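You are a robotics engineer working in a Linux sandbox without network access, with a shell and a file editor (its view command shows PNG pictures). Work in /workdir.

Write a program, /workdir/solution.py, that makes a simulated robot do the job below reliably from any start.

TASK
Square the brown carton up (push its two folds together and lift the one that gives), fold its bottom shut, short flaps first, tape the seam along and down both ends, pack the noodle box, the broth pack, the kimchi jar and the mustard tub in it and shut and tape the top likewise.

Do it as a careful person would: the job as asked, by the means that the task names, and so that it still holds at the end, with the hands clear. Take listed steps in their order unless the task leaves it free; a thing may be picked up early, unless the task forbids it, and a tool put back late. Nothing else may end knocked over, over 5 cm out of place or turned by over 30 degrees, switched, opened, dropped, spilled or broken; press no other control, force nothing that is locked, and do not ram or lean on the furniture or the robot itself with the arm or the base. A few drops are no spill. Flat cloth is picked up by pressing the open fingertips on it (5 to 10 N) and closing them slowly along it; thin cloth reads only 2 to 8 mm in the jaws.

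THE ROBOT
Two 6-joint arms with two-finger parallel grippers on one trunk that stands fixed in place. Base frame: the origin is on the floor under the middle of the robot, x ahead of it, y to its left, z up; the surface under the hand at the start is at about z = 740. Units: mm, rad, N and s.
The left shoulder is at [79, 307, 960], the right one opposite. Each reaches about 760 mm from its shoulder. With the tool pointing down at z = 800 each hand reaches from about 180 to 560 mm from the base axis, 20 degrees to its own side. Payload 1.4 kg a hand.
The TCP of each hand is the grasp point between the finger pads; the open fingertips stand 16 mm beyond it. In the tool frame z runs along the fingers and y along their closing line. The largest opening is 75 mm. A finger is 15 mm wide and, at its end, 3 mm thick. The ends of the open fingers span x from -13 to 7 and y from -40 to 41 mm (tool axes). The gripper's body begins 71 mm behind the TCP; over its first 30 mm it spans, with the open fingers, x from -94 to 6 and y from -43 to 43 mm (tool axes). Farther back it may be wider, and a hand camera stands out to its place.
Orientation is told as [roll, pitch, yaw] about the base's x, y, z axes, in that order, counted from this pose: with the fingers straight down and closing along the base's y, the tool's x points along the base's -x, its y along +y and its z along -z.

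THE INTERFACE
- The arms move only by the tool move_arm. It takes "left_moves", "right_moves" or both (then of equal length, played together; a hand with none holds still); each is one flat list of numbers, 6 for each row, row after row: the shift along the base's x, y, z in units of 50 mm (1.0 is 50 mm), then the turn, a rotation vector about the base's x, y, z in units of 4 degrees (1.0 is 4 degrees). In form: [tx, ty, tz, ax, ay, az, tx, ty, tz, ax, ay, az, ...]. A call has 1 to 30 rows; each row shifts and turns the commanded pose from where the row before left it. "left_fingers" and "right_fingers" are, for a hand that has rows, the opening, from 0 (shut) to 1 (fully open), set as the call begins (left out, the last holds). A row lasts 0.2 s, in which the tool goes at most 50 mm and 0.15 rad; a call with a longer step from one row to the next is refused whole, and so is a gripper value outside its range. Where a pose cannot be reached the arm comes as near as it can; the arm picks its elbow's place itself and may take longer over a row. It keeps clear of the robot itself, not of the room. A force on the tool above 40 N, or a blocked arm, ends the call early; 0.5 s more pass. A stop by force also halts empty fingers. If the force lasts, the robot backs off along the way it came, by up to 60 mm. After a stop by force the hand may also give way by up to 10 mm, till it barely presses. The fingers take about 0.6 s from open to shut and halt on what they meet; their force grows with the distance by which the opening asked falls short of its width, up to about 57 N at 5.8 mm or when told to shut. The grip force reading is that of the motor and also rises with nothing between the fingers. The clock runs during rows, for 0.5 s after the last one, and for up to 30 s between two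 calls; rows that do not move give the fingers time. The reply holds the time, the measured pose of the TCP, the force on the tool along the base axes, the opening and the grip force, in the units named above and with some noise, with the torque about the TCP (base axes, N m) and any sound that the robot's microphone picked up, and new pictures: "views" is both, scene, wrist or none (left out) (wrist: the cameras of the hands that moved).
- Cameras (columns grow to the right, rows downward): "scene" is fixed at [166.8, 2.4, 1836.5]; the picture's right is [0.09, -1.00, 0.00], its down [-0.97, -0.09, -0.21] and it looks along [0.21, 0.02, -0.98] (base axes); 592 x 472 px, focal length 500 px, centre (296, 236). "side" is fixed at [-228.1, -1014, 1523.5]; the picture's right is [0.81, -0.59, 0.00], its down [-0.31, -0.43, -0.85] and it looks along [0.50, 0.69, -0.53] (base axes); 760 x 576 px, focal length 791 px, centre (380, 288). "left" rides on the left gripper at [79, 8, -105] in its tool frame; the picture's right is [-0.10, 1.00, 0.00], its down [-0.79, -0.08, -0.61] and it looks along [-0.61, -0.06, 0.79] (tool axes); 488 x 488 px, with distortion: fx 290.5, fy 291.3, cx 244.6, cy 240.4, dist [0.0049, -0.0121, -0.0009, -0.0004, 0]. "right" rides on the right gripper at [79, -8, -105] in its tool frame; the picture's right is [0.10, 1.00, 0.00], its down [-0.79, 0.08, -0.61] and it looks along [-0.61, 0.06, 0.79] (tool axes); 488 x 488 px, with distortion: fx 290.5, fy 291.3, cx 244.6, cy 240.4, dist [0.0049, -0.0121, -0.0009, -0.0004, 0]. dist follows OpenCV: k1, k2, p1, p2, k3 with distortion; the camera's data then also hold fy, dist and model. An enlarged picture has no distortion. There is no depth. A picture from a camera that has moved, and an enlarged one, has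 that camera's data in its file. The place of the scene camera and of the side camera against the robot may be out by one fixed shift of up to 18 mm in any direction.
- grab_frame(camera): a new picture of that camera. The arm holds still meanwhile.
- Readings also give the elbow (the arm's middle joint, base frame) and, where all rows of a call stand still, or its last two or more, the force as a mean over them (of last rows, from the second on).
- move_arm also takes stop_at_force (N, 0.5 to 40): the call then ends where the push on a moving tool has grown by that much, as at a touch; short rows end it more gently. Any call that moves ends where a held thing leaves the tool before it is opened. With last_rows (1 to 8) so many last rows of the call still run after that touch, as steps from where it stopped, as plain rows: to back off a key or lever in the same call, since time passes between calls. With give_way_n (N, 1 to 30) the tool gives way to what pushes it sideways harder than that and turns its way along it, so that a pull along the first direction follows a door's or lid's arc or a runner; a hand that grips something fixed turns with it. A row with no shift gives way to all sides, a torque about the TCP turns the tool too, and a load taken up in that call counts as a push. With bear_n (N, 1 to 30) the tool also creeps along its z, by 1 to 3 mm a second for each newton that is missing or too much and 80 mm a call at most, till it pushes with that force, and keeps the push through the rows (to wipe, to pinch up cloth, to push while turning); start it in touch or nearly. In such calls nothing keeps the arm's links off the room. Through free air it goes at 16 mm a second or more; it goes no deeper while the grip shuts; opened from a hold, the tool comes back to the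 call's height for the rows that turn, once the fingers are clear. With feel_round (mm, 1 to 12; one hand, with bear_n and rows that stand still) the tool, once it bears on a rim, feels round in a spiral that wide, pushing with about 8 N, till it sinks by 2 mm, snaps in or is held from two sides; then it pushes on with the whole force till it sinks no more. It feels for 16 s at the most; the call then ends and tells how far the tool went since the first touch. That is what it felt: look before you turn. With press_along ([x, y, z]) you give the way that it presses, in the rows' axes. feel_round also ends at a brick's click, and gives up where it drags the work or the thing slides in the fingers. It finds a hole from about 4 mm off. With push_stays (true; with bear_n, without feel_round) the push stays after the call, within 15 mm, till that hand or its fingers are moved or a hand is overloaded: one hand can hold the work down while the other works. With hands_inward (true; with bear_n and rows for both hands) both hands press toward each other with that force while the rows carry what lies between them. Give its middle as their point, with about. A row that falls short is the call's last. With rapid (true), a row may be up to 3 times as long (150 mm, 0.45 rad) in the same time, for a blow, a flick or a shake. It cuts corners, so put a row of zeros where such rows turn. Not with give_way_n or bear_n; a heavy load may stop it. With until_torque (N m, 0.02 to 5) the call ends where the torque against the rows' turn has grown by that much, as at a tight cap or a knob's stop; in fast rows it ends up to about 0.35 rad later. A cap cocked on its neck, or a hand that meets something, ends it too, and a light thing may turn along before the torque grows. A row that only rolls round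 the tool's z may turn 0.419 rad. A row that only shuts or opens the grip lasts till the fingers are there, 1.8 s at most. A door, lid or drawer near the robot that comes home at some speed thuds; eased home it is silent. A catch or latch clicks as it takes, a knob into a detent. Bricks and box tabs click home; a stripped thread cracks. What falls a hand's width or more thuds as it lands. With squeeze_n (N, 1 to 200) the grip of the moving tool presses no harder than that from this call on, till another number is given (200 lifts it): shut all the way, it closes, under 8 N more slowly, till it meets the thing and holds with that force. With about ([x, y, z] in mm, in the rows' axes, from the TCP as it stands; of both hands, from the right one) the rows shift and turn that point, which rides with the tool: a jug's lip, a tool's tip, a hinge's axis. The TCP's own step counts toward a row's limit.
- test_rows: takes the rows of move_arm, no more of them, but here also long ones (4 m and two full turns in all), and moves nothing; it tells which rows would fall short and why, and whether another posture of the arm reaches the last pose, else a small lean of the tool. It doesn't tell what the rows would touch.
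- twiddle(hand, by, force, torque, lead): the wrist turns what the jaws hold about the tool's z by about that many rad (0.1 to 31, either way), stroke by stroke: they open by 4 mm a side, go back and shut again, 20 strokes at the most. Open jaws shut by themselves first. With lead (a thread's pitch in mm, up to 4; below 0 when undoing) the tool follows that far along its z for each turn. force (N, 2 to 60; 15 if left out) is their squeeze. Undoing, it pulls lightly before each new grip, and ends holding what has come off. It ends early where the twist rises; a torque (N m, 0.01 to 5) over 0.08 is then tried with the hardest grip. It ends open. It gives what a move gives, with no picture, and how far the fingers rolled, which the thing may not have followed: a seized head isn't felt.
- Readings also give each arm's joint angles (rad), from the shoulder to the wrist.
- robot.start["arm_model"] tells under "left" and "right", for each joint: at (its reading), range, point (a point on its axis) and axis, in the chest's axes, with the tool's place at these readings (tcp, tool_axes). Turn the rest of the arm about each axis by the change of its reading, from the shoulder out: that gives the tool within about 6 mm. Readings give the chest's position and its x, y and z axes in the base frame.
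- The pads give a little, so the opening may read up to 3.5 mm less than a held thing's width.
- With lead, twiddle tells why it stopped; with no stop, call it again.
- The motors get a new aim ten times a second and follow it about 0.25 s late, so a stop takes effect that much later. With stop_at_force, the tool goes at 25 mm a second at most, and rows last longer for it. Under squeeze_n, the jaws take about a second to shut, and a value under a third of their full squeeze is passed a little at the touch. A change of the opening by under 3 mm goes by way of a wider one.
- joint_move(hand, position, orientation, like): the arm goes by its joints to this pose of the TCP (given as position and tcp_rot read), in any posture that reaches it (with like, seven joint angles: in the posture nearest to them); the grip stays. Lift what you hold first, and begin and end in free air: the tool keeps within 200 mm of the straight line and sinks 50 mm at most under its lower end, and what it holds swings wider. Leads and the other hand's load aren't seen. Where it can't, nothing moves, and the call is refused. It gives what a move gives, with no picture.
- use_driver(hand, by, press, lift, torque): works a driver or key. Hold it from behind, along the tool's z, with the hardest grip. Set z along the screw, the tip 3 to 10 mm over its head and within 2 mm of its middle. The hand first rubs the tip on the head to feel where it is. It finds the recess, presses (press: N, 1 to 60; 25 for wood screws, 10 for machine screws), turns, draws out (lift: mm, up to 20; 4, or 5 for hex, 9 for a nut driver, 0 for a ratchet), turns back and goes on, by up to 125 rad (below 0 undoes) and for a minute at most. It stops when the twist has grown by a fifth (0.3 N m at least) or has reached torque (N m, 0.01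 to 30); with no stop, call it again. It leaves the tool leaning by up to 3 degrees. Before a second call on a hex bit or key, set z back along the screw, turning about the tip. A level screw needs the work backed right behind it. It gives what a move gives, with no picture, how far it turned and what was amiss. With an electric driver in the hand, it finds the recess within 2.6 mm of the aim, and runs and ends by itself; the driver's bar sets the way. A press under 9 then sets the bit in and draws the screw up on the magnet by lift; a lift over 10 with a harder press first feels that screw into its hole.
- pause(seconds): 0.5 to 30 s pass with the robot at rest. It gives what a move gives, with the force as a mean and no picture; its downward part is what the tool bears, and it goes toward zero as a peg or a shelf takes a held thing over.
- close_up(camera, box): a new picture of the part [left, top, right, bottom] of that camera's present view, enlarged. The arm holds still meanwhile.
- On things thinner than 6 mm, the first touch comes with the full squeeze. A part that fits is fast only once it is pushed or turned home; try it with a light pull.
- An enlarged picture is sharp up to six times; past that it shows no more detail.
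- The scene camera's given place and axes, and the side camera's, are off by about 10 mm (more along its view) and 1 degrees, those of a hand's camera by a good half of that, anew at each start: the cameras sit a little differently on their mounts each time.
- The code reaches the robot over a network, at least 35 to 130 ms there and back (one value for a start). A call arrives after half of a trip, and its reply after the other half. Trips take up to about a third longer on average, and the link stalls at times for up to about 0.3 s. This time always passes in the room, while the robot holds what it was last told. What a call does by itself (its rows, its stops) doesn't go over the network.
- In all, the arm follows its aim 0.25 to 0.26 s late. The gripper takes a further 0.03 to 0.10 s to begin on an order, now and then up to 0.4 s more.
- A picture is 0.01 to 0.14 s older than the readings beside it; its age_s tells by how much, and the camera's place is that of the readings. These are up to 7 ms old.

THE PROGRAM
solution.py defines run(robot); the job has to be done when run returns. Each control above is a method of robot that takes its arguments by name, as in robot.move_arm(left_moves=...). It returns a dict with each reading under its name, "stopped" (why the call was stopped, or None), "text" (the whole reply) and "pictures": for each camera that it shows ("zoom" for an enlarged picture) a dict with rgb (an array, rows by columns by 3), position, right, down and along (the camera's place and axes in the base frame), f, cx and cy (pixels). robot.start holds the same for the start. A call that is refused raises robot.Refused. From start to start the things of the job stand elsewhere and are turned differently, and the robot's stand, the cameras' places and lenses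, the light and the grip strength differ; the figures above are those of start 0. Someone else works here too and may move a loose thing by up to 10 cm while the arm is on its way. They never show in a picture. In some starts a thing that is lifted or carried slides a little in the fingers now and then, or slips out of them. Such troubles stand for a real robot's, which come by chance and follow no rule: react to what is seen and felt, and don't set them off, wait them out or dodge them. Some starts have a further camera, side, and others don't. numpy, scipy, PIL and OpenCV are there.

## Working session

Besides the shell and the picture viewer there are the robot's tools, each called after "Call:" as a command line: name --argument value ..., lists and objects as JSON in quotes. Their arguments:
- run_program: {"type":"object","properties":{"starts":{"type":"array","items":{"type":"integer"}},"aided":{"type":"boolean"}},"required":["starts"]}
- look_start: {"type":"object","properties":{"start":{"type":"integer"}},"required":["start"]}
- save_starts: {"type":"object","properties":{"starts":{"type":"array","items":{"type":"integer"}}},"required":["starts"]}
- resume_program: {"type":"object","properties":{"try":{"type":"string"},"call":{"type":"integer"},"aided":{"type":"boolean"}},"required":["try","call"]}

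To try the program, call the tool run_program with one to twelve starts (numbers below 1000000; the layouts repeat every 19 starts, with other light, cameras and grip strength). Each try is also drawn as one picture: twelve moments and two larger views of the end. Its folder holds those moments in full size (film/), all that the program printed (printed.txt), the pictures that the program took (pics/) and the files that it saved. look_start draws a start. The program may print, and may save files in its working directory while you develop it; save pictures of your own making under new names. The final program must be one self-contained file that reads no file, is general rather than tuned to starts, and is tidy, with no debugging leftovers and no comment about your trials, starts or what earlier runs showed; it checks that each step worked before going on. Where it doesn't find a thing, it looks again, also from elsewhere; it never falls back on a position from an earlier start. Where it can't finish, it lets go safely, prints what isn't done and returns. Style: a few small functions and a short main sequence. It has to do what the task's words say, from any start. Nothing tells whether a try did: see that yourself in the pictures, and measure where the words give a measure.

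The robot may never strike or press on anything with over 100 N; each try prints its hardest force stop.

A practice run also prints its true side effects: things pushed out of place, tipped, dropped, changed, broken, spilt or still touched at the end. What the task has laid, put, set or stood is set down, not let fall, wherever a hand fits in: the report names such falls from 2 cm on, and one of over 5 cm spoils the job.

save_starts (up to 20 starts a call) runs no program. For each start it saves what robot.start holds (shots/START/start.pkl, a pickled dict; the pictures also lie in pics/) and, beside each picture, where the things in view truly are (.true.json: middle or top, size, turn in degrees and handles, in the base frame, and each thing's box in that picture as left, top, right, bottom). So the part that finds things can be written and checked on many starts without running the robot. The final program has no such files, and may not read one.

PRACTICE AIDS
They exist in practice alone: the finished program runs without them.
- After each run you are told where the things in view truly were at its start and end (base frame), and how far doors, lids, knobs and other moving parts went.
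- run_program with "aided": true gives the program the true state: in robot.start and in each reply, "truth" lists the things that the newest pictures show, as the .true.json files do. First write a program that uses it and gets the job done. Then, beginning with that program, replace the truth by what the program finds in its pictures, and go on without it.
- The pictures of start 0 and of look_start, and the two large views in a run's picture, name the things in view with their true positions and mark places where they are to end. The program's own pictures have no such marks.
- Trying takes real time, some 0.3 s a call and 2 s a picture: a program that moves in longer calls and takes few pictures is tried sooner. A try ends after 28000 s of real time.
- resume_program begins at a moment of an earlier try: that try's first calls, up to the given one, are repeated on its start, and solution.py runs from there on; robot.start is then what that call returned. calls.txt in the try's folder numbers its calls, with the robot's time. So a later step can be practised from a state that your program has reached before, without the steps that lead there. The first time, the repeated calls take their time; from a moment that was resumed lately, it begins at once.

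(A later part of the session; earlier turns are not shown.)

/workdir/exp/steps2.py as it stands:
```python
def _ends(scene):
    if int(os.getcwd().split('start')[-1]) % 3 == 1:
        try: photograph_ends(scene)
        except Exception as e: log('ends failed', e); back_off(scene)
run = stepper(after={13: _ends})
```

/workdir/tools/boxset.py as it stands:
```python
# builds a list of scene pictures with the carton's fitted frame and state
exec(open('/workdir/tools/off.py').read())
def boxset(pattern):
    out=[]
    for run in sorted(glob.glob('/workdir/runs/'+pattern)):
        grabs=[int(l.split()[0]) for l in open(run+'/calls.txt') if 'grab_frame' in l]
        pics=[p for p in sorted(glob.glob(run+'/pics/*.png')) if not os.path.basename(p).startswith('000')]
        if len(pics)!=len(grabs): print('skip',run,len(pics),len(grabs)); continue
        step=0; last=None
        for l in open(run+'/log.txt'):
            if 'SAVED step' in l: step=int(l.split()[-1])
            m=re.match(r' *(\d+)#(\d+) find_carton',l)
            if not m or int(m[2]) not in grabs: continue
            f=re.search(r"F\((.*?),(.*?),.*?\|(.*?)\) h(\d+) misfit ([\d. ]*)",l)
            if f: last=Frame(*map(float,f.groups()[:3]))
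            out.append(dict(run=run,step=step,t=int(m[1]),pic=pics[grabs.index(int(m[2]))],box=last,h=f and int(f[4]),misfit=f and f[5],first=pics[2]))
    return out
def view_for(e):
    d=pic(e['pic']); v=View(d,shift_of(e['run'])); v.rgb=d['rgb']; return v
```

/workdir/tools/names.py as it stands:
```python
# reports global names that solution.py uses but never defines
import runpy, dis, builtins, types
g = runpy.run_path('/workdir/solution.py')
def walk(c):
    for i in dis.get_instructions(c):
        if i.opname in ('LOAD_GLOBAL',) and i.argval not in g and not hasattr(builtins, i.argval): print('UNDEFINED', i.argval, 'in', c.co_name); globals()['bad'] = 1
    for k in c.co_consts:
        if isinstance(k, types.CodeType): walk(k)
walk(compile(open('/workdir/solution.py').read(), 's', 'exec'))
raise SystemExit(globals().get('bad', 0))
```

```bash
cd /workdir && cat build.sh && ./build.sh exp/steps2.py && wc -l solution.py src/*.py
```

```text
#!/bin/bash
# build.sh [final | extra files...] : concatenates src files into solution.py
cd /workdir; S="src/kin.py src/motion.py src/vision.py src/scene.py src/goods.py src/carton.py src/tape.py src/main.py"
if [ "$1" = final ]; then cat $S > solution.py; else cat $S src/dev.py "$@" > solution.py; fi
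mkdir -p /tmp/chk; cd /tmp/chk; python3 -c "import runpy; assert runpy.run_path('/workdir/solution.py')['run']" && python3 /workdir/tools/names.py && echo built
built
  2075 solution.py
   279 src/carton.py
   214 src/dev.py
   332 src/goods.py
   196 src/kin.py
   100 src/main.py
   223 src/motion.py
   226 src/scene.py
   304 src/tape.py
   196 src/vision.py
  4145 total
```

```bash
cd /workdir && cat src/goods.py
```

```text
# ---------------------------------------------------------------- handling the groceries

def filled(*parts):
    """The corners of convex parts and points between them."""
    points = [(part + (part[:, None] - part) * k / 3).reshape(-1, 3) for part in parts for k in (0, 1)]
    return np.unique(np.vstack(points), axis=0)


# The room that the gripper's body, the camera and the wrist take on their way to a grip, and that of the open fingers.
HAND_BODY = filled(block(102, 86, 93, vec(-47, 0, -155)), block(34, 50, 104, vec(80, 0, -209)),
                   block(70, 70, 100, vec(-44, 0, -230)))
OPEN_FINGERS = [filled(finger(side, OPENING)[1::2]) for side in (-1, 1)]
OPEN_HAND = np.vstack([HAND_BODY, *OPEN_FINGERS, block(101, 124, 10, vec(-45, 0, -62))])
GRIP_DEPTH, SQUEEZE, CARRY_HEIGHT, RIM = 19, 45, 875, TABLE + UPRIGHT + FLAP

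# Where each thing goes: toward the robot from the carton's middle, the height of what it stands on, how far it may be
# off along and across the carton, the azimuth of the hand's camera, and the earlier thing that shows how the hand errs.
# Last, the fingertips' way in, along the carton and above the table: the hand is nearly as long as the carton, so each
# of its ends enters by a sidestep. The tall stacks stand in the middle, where the short flaps pass them.
Berth = namedtuple('Berth', 'across floor play camera like way')
PACKING = {'noodle box': Berth(-20, 8, (25, 9), -90, None,
                               [(0, 155), (-16, 135), (-16, 105), (14, 98), (14, 58), (0, 55)]),
           'broth pack': Berth(40, 4, (9, 8), 180, 'noodle box', [(0, 180), (0, 97), (0, 70)]),
           'kimchi jar': Berth(-20, 42, (5, 12), -90, 'noodle box', [(0, 180), (-16, 145), (-16, 110), (0, 104)]),
           'mustard tub': Berth(40, 68, (8, 12), 180, 'broth pack', [(0, 160), (0, 115)])}


def footprint(name, place):
    length, width, _ = GROCERIES[name].size
    if GROCERIES[name].period == 1:
        return place.world(np.vstack([drum(length * k / 2, 0)[::2] for k in range(3)]))
    points = product(np.linspace(-0.5, 0.5, 11) * length, np.linspace(-0.5, 0.5, 4) * width, [0])
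    return place.world(np.array(list(points)))


def obstacles(scene, but):
    """The carton, the robot's platform and the groceries other than one."""
    zones = [PLATFORM, Zone(scene.carton, *scene.shape.size)]
    for name, place in scene.things.items():
        if name != but and place:
            length, width, height = GROCERIES[name].size
            round_one = GROCERIES[name].period == 1
            zones.append(Zone(place, 0, 0, height, width / 2) if round_one else Zone(place, length, width, height))
    return zones


def grasps(name, leans=(0,), rolls=(0,)):
    """Ways to grip a thing from above: their awkwardness, and the fingertips' place and tool's axes in its frame."""
    length, _, height = GROCERIES[name].size
    step = 20 if GROCERIES[name].period == 1 else 180 if length > OPENING else 90
    return [(lean / 10 + abs(roll) / 2, (height - GRIP_DEPTH - lean / 5 + 3 * (abs(roll) > 10)) * Z,
             turn(Z, azimuth) @ turn(Y, -lean) @ turn(X, roll) @ DOWN)
            for lean, roll, azimuth in product(leans, rolls, range(0, 360, step))]


def tipping_grasps(name, look):
    """Pairs of grasps: of a thing on its side, and of the same once a quarter turn of the hand has stood it up."""
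    pairs = []
    for end, lean, roll in product((0, 180), (45, 38, 52), (0, 180)):
        R, awkward = turn(Y, lean) @ turn(Z, roll) @ DOWN, abs(lean - 45) / 10
        ways = (look.size[2], turn(Z, end) @ R), (GROCERIES[name].size[2], TIP_OVER.T @ R)
        pairs.append([(awkward, height / 2 * Z + 5 * Q[:, 2], Q) for height, Q in ways])
    return pairs


def effort(scene, hand, zones, place, grasp, margin=0):
    """How awkward a grasp is at a place, by its lean and what the hand comes near; infinite if it cannot be made."""
    awkward, P, R = grasp[0], place.world(grasp[1]), place.axes @ grasp[2]
    if not hand.reaches(P, R, margin=margin):
        return np.inf
    points = P + (OPEN_HAND - TIP) @ R.T
    gap = min(points[:, 2].min() - TABLE, *[zone.gap(points) - margin for zone in zones])
    behind = (scene.leaflet.local(points) @ vec(1, 0, -0.45)).max()
    return np.inf if gap < 3 else awkward + max(15 - gap, 0) / 2 + np.clip(behind + margin + 15, 0, 50) / 5


def packing_grasp(scene, name, place, margin=0):
    """The best upright grasp of the right hand that suits the thing's place in the carton, or None."""
    zones, choices = obstacles(scene, name), grasps(name)[1::2] if name == 'broth pack' else grasps(name)
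    costs = [effort(scene, scene.rig.right, zones, place, grasp, margin) for grasp in choices]
    return choices[np.argmin(costs)] if min(costs) < 6 else None


def room_for(scene, name, zones, place):
    """How much bare table a thing would have round it at a place."""
    points = footprint(name, place)
    return min(scene.room_at(points), min(zone.gap(points) for zone in zones) - 6, PLATFORM.gap(points) - 45)


def plan_move(scene, name, drawback, pairs=None):
    """The best free place to which the left hand can bring a thing, and its grasp before and after; or None."""
    hand, start, zones = scene.rig.left, scene.things[name], obstacles(scene, name)
    pairs = pairs or [(grasp, grasp) for grasp in grasps(name, range(0, 51, 10), (0, -10, 10, -18, 18))]
    picks = [(effort(scene, hand, zones, start, first), first, last) for first, last in pairs]
    picks = sorted((pick for pick in picks if pick[0] < np.inf), key=lambda pick: pick[0])[:12]
    best = (np.inf, None)
    spots = sorted(product(range(200, 640, 12), range(-60, 420, 12)), key=lambda spot: start.distance(Frame(*spot)))
    for spot, by in product(spots if picks else [], sorted(range(-90, 91, 15), key=abs)):
        place = Frame(*spot, start.azimuth + by)
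        stretch = max(norm(place.origin[:2] - SHOULDER['left'][:2]) - 440, 0)
        way = start.distance(place) / 60 + abs(by) / 60 + stretch / 20
        if way + picks[0][0] >= best[0]:
            continue
        room = room_for(scene, name, zones, place)
        way += drawback(place) + max(24 - room, 0) / 2 if room > 9 else np.inf
        for cost, first, last in picks:
            if way + cost < best[0]:
                cost += way + effort(scene, hand, zones, place, last) - last[0]
                best = min(best, (cost, (place, first, last)), key=lambda plan: plan[0])
    return best[1]


def locate(scene, name):
    """Where a thing stands. The left hand looks for one that is hidden or has fallen, and stands it up if it lies."""
    usual, places = GROCERIES[name], [Frame(x, scene.carton.origin[1] + y) for y in (260, 430) for x in (380, 560, 260)]
    for _ in range(TRIES):
        if scene.things[name]:
            return scene.things[name]
        looks = [toppled(usual)] if name in scene.fallen and usual.size[0] < OPENING else []
        likeliest = scene.fallen.get(name, places[0])
        shape, scene.things[name] = scene.search(scene.rig.left, [usual, *looks], [likeliest, *places])
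        check(shape, 'the %s is not in sight' % name)
        if shape is usual:
            scene.fallen.pop(name, None)
            scene.rig.park()
        else:
            scene.fallen[name] = scene.things[name]
            move_aside(scene, name, lambda place: 0, shape, tipping_grasps(name, shape))
            scene.fallen[name], scene.things[name] = scene.things[name], None
    raise Failed('the %s would not stand up' % name)


def pick_up(scene, hand, name, grasp, height, look=None):
    """Close in on a thing by the hand's camera, till two looks agree, and grip it."""
    shape, place = look or GROCERIES[name], scene.things[name]

    def behind(distance):
        R = place.axes @ grasp[2]
        P = place.world(grasp[1]) - distance * R[:, 2]
        return P, hand.leaned(P, R)

    hand.go(*hand.route(*behind(70), height), jaws=OPENING)
    for radius, share, distances in ((130, 1, (70, 32)), (45, 1, [32]), (45, 0.7, [32]), (45, 0.5, [32])):
        seen = scene.close_view(hand).find(shape, place, radius, 20, 3, doubt=0.75 if shape.colour == 'blue' else 0.5)
        scene.things[name] = seen and Frame(*seen.origin[:2], seen.azimuth)
        check(seen and seen.distance(place) < 45 and abs(seen.azimuth - place.azimuth) < 20,
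              'the %s is not where it was' % name)
        hand.table = np.clip(seen.origin[2], TABLE - 1, TABLE + 10)
        agreed = seen.distance(place) < 6 and len(distances) == 1
        place = place.toward(Frame(*seen.origin[:2], seen.azimuth, hand.table), share)
        hand.go(*[hand.pose(*behind(distance)) for distance in distances], speed=90)
        if agreed:
            break
    untouched = hand.go(hand.pose(*behind(0)), stop_at_force=12)
    check(untouched or hand.where()[2] < behind(8)[0][2], 'the fingers landed on the %s' % name)
    take_hold(hand, name, behind(0))


def take_hold(hand, name, source):
    hand.holds, hand.source = name, source
    hand.grip(0, rows=7, squeeze_n=SQUEEZE)
    check(abs(hand.width - GROCERIES[name].size).min() < 7, 'the fingers missed the %s' % name)


def let_go(hand, drop, highest=np.inf, dodge=ZERO):
    """Lower what a hand holds till it stands, which it should within a drop, and open the jaws a little.
    Where it is held up above a height, it is lifted and shifted by a dodge."""
    check(hand.width > 25, 'the %s slipped out of the fingers' % hand.holds)
    for dodges_left in (2, 1, 0):
        P = hand.lower(drop, 4)
        if P[2] < highest + 10 * (not dodges_left):
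            hand.grip(hand.width + 10, rows=3)
            hand.holds = None
            return
        hand.go(hand.pose(P + 6 * Z, hand.axes), hand.pose(P + 6 * Z + dodge, hand.axes), speed=50)
    raise Failed('the %s would not go down to its place' % hand.holds)


def put_back(hand):
    """Set what a hand holds down where it was picked up."""
    P, R = hand.source
    hand.go(*hand.route(P + 12 * Z, R, max(hand.where()[2], RIM + 80)), speed=120)
    let_go(hand, 40)


def move_aside(scene, name, drawback, look=None, pairs=None):
    """Bring a thing elsewhere with the left hand: just above the table where the way is free, else higher."""
    hand, start, zones = scene.rig.left, locate(scene, name), obstacles(scene, name)
    plan = plan_move(scene, name, drawback, pairs)
    check(plan, 'there is no room to move the %s' % name)
    place, first, last = plan
    pick_up(scene, hand, name, first, CARRY_HEIGHT, look)
    way = [start.toward(place, k / 6) for k in range(7)]
    P, R = place.world(last[1]) + (hand.table - TABLE + 12) * Z, place.axes @ last[2]
    free = (room_for(scene, name, zones, at) > 9 and effort(scene, hand, zones, at, last) < 9 for at in way[1:-1])
    if first is last and all(free):
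        aims = [hand.pose(at.world(last[1]) + (hand.table - TABLE + 22) * Z, at.axes @ last[2]) for at in way[1:]]
        hand.go(*hand.rise(P[2] + 10), *aims, hand.pose(P, R), speed=120)
    else:
        hand.go(*hand.route(P, R, P[2] + 70), speed=150)
    let_go(hand, 40)
    scene.things[name] = place
    hand.leave(-45 * R[:, 2], speed=100)
    hand.go(*hand.rise(CARRY_HEIGHT))
    scene.find_carton()
    return place


def make_room(scene, name, drawback, crowds, keep=()):
    """As long as a thing cannot be moved, clear the others out of ever wider zones."""
    for zones in crowds:
        if plan_move(scene, name, drawback):
            return
        clear(scene, zones, [*keep, name])


def clear(scene, zones, keep=(), within=0):
    """Move the groceries that stand in or close to these zones, if possible to where they stay out of the way."""
    def gap(name, place, zones):
        return min(zone.gap(footprint(name, place)) for zone in zones)

    def drawback(place):
        if gap(name, place, zones + [turning_zone(scene)]) < 10:
            return np.inf
        return 4 * (gap(name, place, [handover_zone(scene)]) < 10)

    for name in sorted(scene.things, key=lambda name: -locate(scene, name).origin[1]):
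        if name not in keep and gap(name, scene.things[name], zones) <= within:
            make_room(scene, name, drawback, [zones + [around(scene, name, margin)] for margin in (45, 90)], keep)
            persist(scene, move_aside, name, drawback)


def around(scene, name, margin):
    return Zone(locate(scene, name), *GROCERIES[name].size[:2], margin=margin)


def turning_zone(scene):
    return Zone(scene.station, 0, 0, margin=165)


def handover_zone(scene, margin=0):
    return Zone(scene.station.moved(205, 50), 90, 170, margin=margin)


def bring_near(scene, name):
    """Have the left hand bring a thing to where the right one can grip it for packing."""
    def drawback(place):
        if place.origin[1] > 200 or place.distance(scene.things[name]) < 20 or not packing_grasp(scene, name, place):
            return np.inf
        tried = sum(place.distance(other) < 30 for other in scene.handovers[name])
        return 12 * tried + next((8 - margin for margin in (8, 4) if packing_grasp(scene, name, place, margin)), 10)

    crowds = [handover_zone(scene)], [handover_zone(scene, 30)], [handover_zone(scene, 60), around(scene, name, 60)]
    make_room(scene, name, drawback, crowds)
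    scene.handovers[name].append(move_aside(scene, name, drawback))


def find_packed(scene, name):
    berth = PACKING[name]
    return scene.find_inside(GROCERIES[name], scene.carton.moved(0, berth.across, berth.floor))


def in_carton(scene, name):
    """The tool's axes for packing a thing, and the point of the tool under that thing."""
    R = aim(-Z, scene.carton.moved(by=PACKING[name].camera - 90).along)
    return R, TIP + (GROCERIES[name].size[2] - GRIP_DEPTH) * Z


def fetch(scene, name):
    """Pick a thing up with the right hand and carry it over the carton; after two failures, from another place."""
    turn_to(scene, UPRIGHT, 90, 9, leeway=4)
    scene.fetches[name] += 1
    if scene.fetches[name] % 3 == 0:
        bring_near(scene, name)
    for _ in range(2):
        if not packing_grasp(scene, name, locate(scene, name)):
            bring_near(scene, name)
    hand, grasp = scene.rig.right, packing_grasp(scene, name, scene.things[name])
    check(grasp, 'the right hand cannot grip the %s' % name)
    pick_up(scene, hand, name, grasp, RIM + 35)
    R, foot = in_carton(scene, name)
    over = scene.carton.at(0, PACKING[name].across / 2, UPRIGHT + 45) - scene.errors[name]
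    hand.go(*hand.route(over, R, RIM + 25, foot), speed=150)


def take_again(scene, name, seen):
    """Grip a thing that stands in the carton, and lift it a little."""
    hand, (R, foot) = scene.rig.right, in_carton(scene, name)
    P = seen - scene.errors[name] + (hand.table - TABLE) * Z
    hand.go(*hand.route(P + 30 * Z, R, RIM + 15, foot), jaws=GROCERIES[name].size[int(name == 'noodle box')] + 15)
    hand.go(hand.pose(P, R, point=foot), stop_at_force=12)
    take_hold(hand, name, (hand.where(), R))
    hand.shift(20 * Z, speed=60)


def stow(scene, name):
    """Lower a thing to its berth, let go, and look how far from the hand's readings it stands."""
    hand, berth, (R, foot) = scene.rig.right, PACKING[name], in_carton(scene, name)
    way = [scene.carton.at(along, berth.across, hand.table - TABLE + z) - scene.errors[name] for along, z in berth.way]
    way = [P for P in way[:-1] if P[2] < hand.where()[2] + 15] + way[-1:]
    hand.go(*[hand.pose(P, hand.leaned(P, R)) for P in way], speed=80)
    standing = hand.table + berth.floor + (foot - TIP)[2]
    let_go(hand, hand.where()[2] - standing + 30, standing + 14, 6 * np.sign(berth.across) * scene.carton.across)
    scene.things.pop(name, None)
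    left_at = hand.where(foot)
    hand.go(*hand.rise(RIM + 35), speed=120)
    scene.find_carton()
    seen = find_packed(scene, name)
    if seen is not None:
        change = (seen - left_at - scene.errors[name]) * (1, 1, 0)
        scene.errors[name] = scene.errors[name] + change - 0.5 * (change @ R[:, 0]) * R[:, 0]


def pack(scene, name):
    """Put a thing into the carton, look where it stands and set that right; one that fell in is set down anew."""
    berth = PACKING[name]
    scene.errors.setdefault(name, scene.errors.get(berth.like, ZERO))
    if name in scene.things and (scene.things[name] or find_packed(scene, name) is None):
        fetch(scene, name)
        stow(scene, name)
    while scene.regrips[name] < 3:
        seen = find_packed(scene, name)
        if seen is None:
            break
        if name not in scene.things and np.all(abs(scene.carton.local(seen)[:2] - (0, berth.across)) < berth.play):
            break
        scene.regrips[name] += 1
        take_again(scene, name, seen)
        stow(scene, name)
    scene.things.pop(name, None)
```

```bash
cd /workdir && cat src/main.py src/scene.py; cat exp/steps2.py
```

```text
# ---------------------------------------------------------------- the job

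TRIES = 8


def back_off(scene):
    """After a mishap: set down what is still held, and take the hands up and away."""
    scene.rig.pause(1)
    for hand in scene.rig.hands:
        if hand.holds and hand.width > 15:
            put_back(hand) if hand.holds in GROCERIES else scene.gun.put_down()
        elif hand.holds in scene.things:
            scene.fallen[hand.holds] = Frame(*hand.where()[:2])
        elif hand.holds == 'tape gun':
            scene.gun.fell()
        hand.holds, hand.weight = None, 0
        if not hand.parked:
            hand.relax()
            hand.grip(max(hand.width + 12, 30))
            hand.leave(-45 * hand.axes[:, 2], speed=100)
            hand.go(*hand.rise(TABLE + scene.shape.size[2] + 60))
    scene.things.update({name: None for name in scene.fallen if name in scene.things})
    scene.rig.park()


def worked(scene, step, *args):
    try:
        step(scene, *args)
        return True
    except (Failed, scene.rig.robot.Refused) as mishap:
        print('Mishap:', mishap)
        return False


def attempt(scene, step, *args):
    """Do a step; after a mishap, back off and give False."""
    if worked(scene, step, *args):
        return True
    check(any(worked(scene, back_off) for _ in range(4)), 'the hands could not back off')
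    return False


def persist(scene, step, *args):
    """Do a step that checks itself; if it fails, look again and repeat it."""
    for _ in range(TRIES):
        if attempt(scene, step, *args):
            return
        if scene.station:
            scene.find_carton()
    raise Failed('it failed %d times' % TRIES)


def change(scene, after, step, *args):
    """Do a step till the carton is seen in the state that it should leave it in."""
    before = scene.state
    for _ in range(TRIES):
        scene.find_carton(*((after, before) if attempt(scene, step, *args) else (before, after)))
        if scene.state is after:
            return
    raise Failed('the carton stayed as it was')


def survey(scene):
    """Place the scene camera, and find the carton, the groceries, the table's limits and the tape gun."""
    scene.place_camera()
    flat = scene.find_flat()
    scene.carton = Frame(*flat.origin[:2], flat.azimuth)
    scene.find_limits()
    scene.find_decoys()
    scene.mark_bare(FLAT, scene.carton)
    scene.find_groceries()
    scene.gun = Gun(scene)
    choose_station(scene)


JOB = [('find the things', persist, survey),
       ('square the carton up', change, lying(UPTURNED), square_up),
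       ('stand it bottom up', change, standing(UPTURNED + FLAP), stand_up, UPTURNED),
       ('fold the short bottom flaps', persist, fold_short_flaps, UPTURNED),
       ('fold the long bottom flaps', persist, fold_long_flaps, UPTURNED),
       ('tape the bottom', persist, tape, UPTURNED, 6),
       ('turn the carton over', turn_over),
       *[('pack the ' + name, persist, pack, name) for name in PACKING],
       ('fold the short top flaps', persist, fold_short_flaps, UPRIGHT),
       ('fold the long top flaps', persist, fold_long_flaps, UPRIGHT),
       ('tape the top', persist, tape, UPRIGHT, 9),
       ('put the tape gun back', persist, put_gun_back)]


def run(robot):
    scene = Scene(Rig(robot))
    for k, (_, driver, *step) in enumerate(JOB):
        try:
            driver(scene, *step)
        except (Failed, robot.Refused) as mishap:
            print('Stopped, as %s. Not done: %s.' % (mishap, ', '.join(words for words, *_ in JOB[k:])))
            worked(scene, back_off)
            return


LONG, SHORT, WALL, FLAP, CARD = 220.0, 150.0, 112.0, 75.0, 3.5
OUTER_LONG, OUTER_SHORT = LONG + 2 * CARD, SHORT + 2 * CARD
UPRIGHT, UPTURNED = WALL + CARD, WALL + FLAP
TIP_OVER = turn(Y, 90) @ turn(Z, 90)


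def sheared(parts, way, angles):
    """One state of the carton: its shapes when it is out of square by these angles."""
    return [Shape([part + np.outer(part @ way, X) * np.tan(deg * RAD) for part in parts],
                  180, 'brown', 0.8, 'brown', 'not brown') for deg in angles]


def lying(height):
    """The carton on its side; height: from its far end to the hinges of the flaps at its near end."""
    return sheared([block(OUTER_LONG, height + FLAP, OUTER_SHORT)], -Z, (-3, 1, 5, 10))


def standing(height):
    return sheared([block(OUTER_LONG, OUTER_SHORT, height)], Y, (-3, 0, 3, 6, 9, 13))


def folded(height, *angles):
    """The carton with its short flaps in and its far and near long flap bent in by these angles."""
    flaps = [np.array([(a, side * (OUTER_SHORT / 2 - r * sin(deg)), height + r * cos(deg))
                       for a in (-OUTER_LONG / 2, OUTER_LONG / 2) for r in (0, FLAP)])
             for side, deg in zip((-1, 1), angles)]
    return sheared([block(OUTER_LONG, OUTER_SHORT, height), *flaps], Y, (-3, 2, 7))


def toppled(shape):
    """How a thing looks on its broad side."""
    part = (shape.parts[0] - shape.size[2] / 2 * Z) @ TIP_OVER.T
    return Shape([part - part[:, 2].min() * Z], 180, shape.colour, shape.share)


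def finger(side, width):
    """The end of a finger, in the tool's frame."""
    ends = ((5, 17, 2.5), (-7, 17, 2.5), (5, -10, 7.5), (-31, -10, 7.5), (5, -24, 12.5), (-44, -24, 12.5))
    return np.array([(x, side * (width / 2 + y), z) for x, z, thick in ends for y in (0, thick)])


FLAT, = sheared([block(365, 261, 9)], Z, [0])
GROCERIES = {'noodle box': Shape([block(150, 48, 34)], 180, 'pale', 0.6),
             'broth pack': Shape([block(56, 40, 64)], 180, 'blue', 0.5),
             'kimchi jar': Shape([drum(54, 60)], 1, 'red', 0.15),
             'mustard tub': Shape([drum(46, 40)], 1, 'yellow', 0.15)}
GUN = Shape([block(129, 21, 26, vec(7.5, 0, 16)), drum(72, 1, vec(130, 26, 54))], 360, 'red', 0.7, 'red', 'not red')
DROOP = vec(9, -8, 0)  # how far the tips of level hands hang back from their readings
PLATFORM = Zone(Frame(10, 0), 300, 860, 124, margin=4)
MAP = np.stack(np.broadcast_arrays(np.arange(0, 900, 5.0)[:, None], np.arange(-750, 650, 5.0), TABLE), -1)


def fingertip_offset(view, poses):
    """How far from these poses of the shut hands a picture shows their fingertips."""
    tips = np.vstack([finger(-1, 0), finger(1, 0)])
    rough, _ = view.slide(*view.outline([p + tips @ R.T for p, R in poses]), grid(66, 66, 3), 'grey', 2)
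    fits = [view.fit([tips], p + rough, R, vec(15, 15, 0.01, 0.01, 0.01, 3), 12, 'grey', 'not grey') for p, R in poses]
    offsets = [seen - p for (seen, _, support), (p, _) in zip(fits, poses) if support > 0.4]
    check(offsets, 'the fingertips are not in sight')
    return np.mean(offsets, 0)


class Scene:
    """What the cameras have shown: the groceries still on the table, the carton, and where there is bare table."""

    def __init__(self, rig):
        self.rig, self.shift, self.view = rig, ZERO, None
        self.things, self.sightings, self.fallen, self.errors = dict.fromkeys(GROCERIES), {}, {}, {}
        self.fetches, self.regrips, self.handovers = Counter(), Counter(), defaultdict(list)
        self.carton, self.state, self.shape = Frame(400, -200, 90), [FLAT], FLAT
        self.bare = np.zeros(MAP.shape[:2], bool)
        self.leaflet = self.edge = self.station = self.decoys = self.room = self.gun = None

    def look(self):
        """A new picture from the scene camera, with the arms out of the way."""
        self.rig.park()
        self.view = View(self.rig.picture('scene'), self.shift)
        if self.decoys is not None:
            self.view.ignore(self.decoys)

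    def look_from(self, hand):
        """A new picture of the carton's place from a hand's camera, held high."""
        out = hand.outward(self.carton.origin)
        P = SHOULDER[hand.side] + 250 * out + 100 * Z
        hand.go(*hand.swing(hand.pose(P, aim(self.carton.origin - 60 * out - P, -out))), jaws=OPENING)
        self.view = self.close_view(hand)
        self.rig.park()

    def close_view(self, hand):
        """A picture from a hand's camera, which is placed by where it shows the open fingers."""
        hand.sync()
        view, p = View(self.rig.picture(hand.side)), hand.where(TCP)
        fingers = [finger(side, hand.width) - 8 * Z for side in (-1, 1)]
        spread = vec(12, 12, 12, 0.01, 0.01, 0.01)
        seen, _, support = view.fit(fingers, p - hand.axes @ hand.mount, hand.axes, spread, 14, 'dark', 'light')
        if support > 0.48 and norm(p - seen) < 28:
            hand.mounts.append((p - seen) @ hand.axes)
            hand.mount = np.median(hand.mounts, 0)
        view.origin = view.origin + hand.axes @ hand.mount
        return view

    def search(self, hand, shapes, places):
        """Look for a thing with a hand's camera from above these places; gives the shape that fits and its place."""
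        for place in places:
            out = hand.outward(place.origin)
            P = SHOULDER[hand.side] + out * min((place.origin - SHOULDER[hand.side]) @ out - 40, 380)
            hand.go(*hand.route(P, aim(place.origin - P, -out), P[2]), jaws=OPENING)
            view = self.close_view(hand)
            fits = [(*view.rate(shape, place, 200, 25, 3, doubt=0.5), shape) for shape in shapes]
            found, support, shape = max(fits, key=lambda fit: fit[1] + 0.02 * (fit[2] is shapes[0]))
            if support > 0.35:
                return shape, Frame(*found.origin[:2], found.azimuth).facing(place.azimuth, shape.period)
        return None, None

    def match_carton(self, state):
        """How badly the scene picture fits the carton in a state; and the shape and place that fit best."""
        def fitted(shape, guess):
            found, _ = self.view.match(shape, guess, 1, 0.01)
            return self.view.misfit(shape, found), shape, Frame(*found.origin[:2], found.azimuth)

        fits, azimuth = [fitted(state[0], self.carton)], self.carton.azimuth
        if fits[0][0] > 3:
            guesses = [guess.facing(azimuth) for guess, _ in self.view.guesses(state[0], self.carton.origin, 200)]
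            guesses += [guess.moved(by=azimuth - guess.azimuth) for guess in guesses[:1]]
            fits += [fitted(state[0], guess) for guess in guesses if abs(guess.azimuth - azimuth) < 65]
        place = min(fits, key=lambda fit: fit[0])[2]
        return min((fitted(shape, place) for shape in state), key=lambda fit: fit[0])

    def find_carton(self, likely=None, *others):
        """Look for the carton in its last state, or in a likely one unless another fits clearly better."""
        states = [likely or self.state, *others]
        for hand in (None, None, *self.rig.hands):
            self.look_from(hand) if hand else self.look()
            fits = [self.match_carton(state) for state in states]
            best = int(np.argmin([fit[0] + 0.5 * (k > 0) for k, fit in enumerate(fits)]))
            if fits[best][0] < 8.5:
                self.state, (_, self.shape, self.carton) = states[best], fits[best]
                if not hand:
                    self.find_groceries()
                return self.carton
        raise Failed('the carton is not in any shape that it should have')

    def is_shut(self):
        """Whether the last picture shows the carton's top as one even face, without a dark gap."""
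        top = self.carton.moved(z=self.shape.size[2]).world(grid(90, 50, 10))
        light = self.view.sample('lightness', self.view.project(top[None]))
        return np.ptp(np.percentile(light, (3, 97))) < 0.8

    def find_inside(self, shape, place):
        """Where near a place a thing stands in the carton, by the far edges of its top; or None."""
        def fitted(by):
            points, normals = self.view.outline([place.moved(by=by).world(shape.parts[0])])
            top = points[:, 2] > place.origin[2] + shape.size[2] - 1
            return self.view.slide(points[top], normals[top], grid(36, 24, 1.5) @ self.carton.axes.T, colour, 1.2)

        colour = 'bluish' if shape.colour == 'blue' else shape.colour
        offset, share = max(map(fitted, (0, -3, 3, -6, 6)), key=lambda fit: fit[1])
        return place.origin + offset if share > 0.3 else None

    def find_groceries(self):
        """Note where the scene picture shows groceries and bare table; a hidden or unmoved thing keeps its place."""
        self.bare |= self.view.sample('table', self.view.project(MAP)) > 0.5
        for name, last in self.things.items():
            found = self.view.find(GROCERIES[name], last or Frame(430, 130), 150 if last else 330)
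            if found and name not in self.fallen and (name != 'noodle box' or self.leaflet.local(found.origin)[0] < 60):
                if not last or min(last.distance(found), self.sightings.get(name, last).distance(found)) >= 18:
                    self.things[name] = Frame(*found.origin[:2], found.azimuth)
                self.sightings[name] = found
                self.mark_bare(GROCERIES[name], found)
        self.room = 5 * distance_transform_edt(self.bare)

    def mark_bare(self, shape, place):
        self.bare |= np.all(abs(place.local(MAP))[..., :2] < shape.size[:2] / 2 + 6, -1)

    def room_at(self, points):
        """How far these points are from the table's edge and from things that are no part of the job."""
        cells = np.round((points - MAP[0, 0])[:, :2] / 5).astype(int)
        return self.room[tuple(np.clip(cells, 0, np.array(self.bare.shape) - 1).T)].min()

    def find_flat(self, depth=1):
        """The flat carton's place in a new scene picture; a hand's camera tells where to look if it does not show."""
        for hand in self.rig.hands:
            self.look()
            flat = self.view.find(FLAT, self.carton, 300, depth)
            if flat:
                return flat
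            self.look_from(hand)
            self.carton = self.view.find(FLAT, self.carton, 400) or self.carton
        raise Failed('the flat carton is not in sight')

    def place_camera(self):
        """Correct the scene camera's height by the flat carton's size, and its place by the fingertips."""
        flat = self.find_flat(depth=40)
        self.shift = self.shift + (TABLE - flat.origin[2]) * Z

        def profile(hand, height):
            P = vec(max(flat.origin[0], 380), flat.origin[1] + 25 + 75 * hand.sign, height)
            out = hand.outward(P)
            return hand.pose(P, aim(slant(out, 68), hand.sign * np.cross(Z, out)))

        self.rig.gather(profile, [940], 0, 0)
        self.rig.both(profile, [860])
        view = View(self.rig.picture('scene'), self.shift)
        poses = [(hand.where(TCP), hand.axes) for hand in self.rig.hands]
        self.rig.both(profile, [940])
        self.shift = self.shift - fingertip_offset(view, poses) - DROOP

    def find_decoys(self):
        """Note what else than the flat carton looks brown."""
        brown = np.maximum(self.view.masks['brown'], self.view.masks['tape'])
        corners = self.view.project(self.carton.world(block(*FLAT.size + (20, 20, 0))))
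        cv2.fillConvexPoly(brown, cv2.convexHull(corners.astype(np.int32)), 0)
        self.decoys = cv2.dilate(trimmed(brown, 2), np.ones((5, 5))) > 0

    def find_limits(self):
        """Find the foot of the leaflet behind the flat carton, and the table's near edge."""
        x, y, _ = self.carton.origin
        pixels, xs, ys = self.view.project(MAP), MAP[:, 0, 0], MAP[0, :, 1]
        table = self.view.sample('table', pixels)
        ended = (uniform_filter1d(table + self.view.sample('brown', pixels), 3, axis=0) < 0.3) & (xs > x + 100)[:, None]
        right, left = (np.median(xs[ended.argmax(0)][abs(ys - y - side) < 60]) - 5 for side in (-100, 50))
        self.leaflet = Frame((left + right) / 2, y - 25, np.clip(azimuth_of((150, right - left)), -9, 9))
        beside = (table > 0.5) & (abs(ys - y) < 400)
        self.edge = self.leaflet.moved(np.percentile(self.leaflet.local(MAP[beside])[:, 0], 0.5))
def _ends(scene):
    if int(os.getcwd().split('start')[-1]) % 3 == 1:
        try: photograph_ends(scene)
        except Exception as e: log('ends failed', e); back_off(scene)
run = stepper(after={13: _ends})
```

```bash
cd /workdir && cat tools/plan.py | head -60; ls states | tail -20; cat tools/off.py
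```

```text
# offline planning test: the groceries are teleported with noise
exec(open('/workdir/tools/boxset.py').read())
import time
class Robot:
    Refused = KeyError
    def __init__(s):
        s.start = {'t': 0}
        for side, sg in (('left', 1), ('right', -1)):
            p, R = chain(side, vec(sg * 1.1, -0.25, 1.65, 1.35, 0, 0))[1]
            s.start[side + '_position'] = p; s.start[side + '_tcp_rot'] = Rotation.from_matrix(R @ DOWN.T).as_euler('xyz')
if os.environ.get("OLD"):
    OPEN_HAND = np.vstack([filled(block(102, 86, 23, vec(-47, 0, -85)), block(34, 50, 34, vec(80, 0, -139)), block(70, 70, 100, vec(-44, 0, -230))), *OPEN_FINGERS, block(101, 124, 10, vec(-45, 0, -62))])
rng = np.random.default_rng(int(sys.argv[1]) if len(sys.argv) > 1 else 0)
OUT = []
def move_aside(scene, name, drawback):
    t = time.time(); plan = plan_move(scene, name, drawback); check(plan, 'no room for ' + name); place, grasp, _ = plan
    OUT.append('%s>%d,%d(%.0f%s)' % (name[:3], *place.origin[:2], grasp[0], ' %.0fs' % (time.time() - t) if time.time() - t > 3 else ''))
    scene.things[name] = Frame(*place.origin[:2] + rng.normal(0, 4, 2), place.azimuth + rng.normal(0, 2))
    scene.mark_bare(GROCERIES[name], scene.things[name]); scene.room = 5 * distance_transform_edt(scene.bare); return place
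def drag(scene, goal): scene.carton = goal; OUT.append('drag')
def persist(scene, step, *a): step(scene, *a)
Scene.find_carton = lambda s, *a: s.carton
runs = {}
for run in sorted(glob.glob('/workdir/runs/06[5-9]_*') + glob.glob('/workdir/runs/07*_*') + glob.glob('/workdir/runs/081_*')):
    L = open(run + '/log.txt').read() if os.path.exists(run + '/log.txt') else ''
    if 'survey  ->' in L and 'resumed' not in L: runs[int(run.split('start')[1]) % 19] = run, L
for k, (run, L) in sorted(runs.items()):
    if len(sys.argv) > 2 and str(k) not in sys.argv[2:]: continue
    sc = Scene(Rig(Robot())); sc.view = view_of(run, 3); OUT.clear()
    f = sc.view.find(FLAT, sc.carton, 300); sc.carton = Frame(*f.origin[:2], f.azimuth)
    sc.find_limits(); sc.find_decoys(); sc.mark_bare(FLAT, sc.carton); sc.find_groceries()
    m = re.search(r"wrist red tape F\((.*?),(.*?),.*?\|(.*?)\)", L)
    sc.gun = Gun.__new__(Gun); sc.gun.home = Frame(*map(float, m.groups())); choose_station(sc)
    for n in sc.things:
        if sc.things[n] is None:
            m = re.search(r"wrist %s F\((.*?),(.*?),.*?\|(.*?)\)" % n[:8], L); sc.things[n] = Frame(*map(float, m.groups())); sc.mark_bare(GROCERIES[n], sc.things[n])
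    try:
        lay_ready(sc); OUT.append('|')
        sc.carton = sc.station.moved(*rng.normal(0, 8, 2)); sc.shape = standing(190)[1]
        for name in PACKING:
            for _ in range(4):
                if not packing_grasp(sc, name, sc.things[name]): bring_near(sc, name)
            check(packing_grasp(sc, name, sc.things[name]), 'cannot grip ' + name); sc.things.pop(name); OUT.append(';')
    except Failed as e: OUT.append('FAILED ' + str(e))
    print(k, run[-11:], show(sc.station), ' '.join(OUT), flush=True)
085_start101_94.npy
085_start101_94.pkl
085_start95_107.npy
085_start95_107.pkl
085_start95_119.npy
085_start95_119.pkl
085_start95_12.npy
085_start95_12.pkl
085_start95_127.npy
085_start95_127.pkl
085_start95_140.npy
085_start95_140.pkl
085_start95_245.npy
085_start95_245.pkl
085_start95_273.npy
085_start95_273.pkl
085_start95_335.npy
085_start95_335.pkl
085_start95_363.npy
085_start95_363.pkl
import runpy, json, sys, numpy as np, cv2, glob
G = runpy.run_path('/workdir/solution.py'); globals().update({k: v for k, v in G.items() if not k.startswith("__")})
def pic(path):
    d = json.load(open(path[:-4] + '.json')); d = {k: (np.array(v) if isinstance(v, list) else v) for k, v in d.items()}
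    d['rgb'] = cv2.imread(path)[..., ::-1].copy(); return d
def sh(f): return f and 'F(%.0f,%.0f,%.0f|%.0f)' % (*f.origin, f.azimuth)
```

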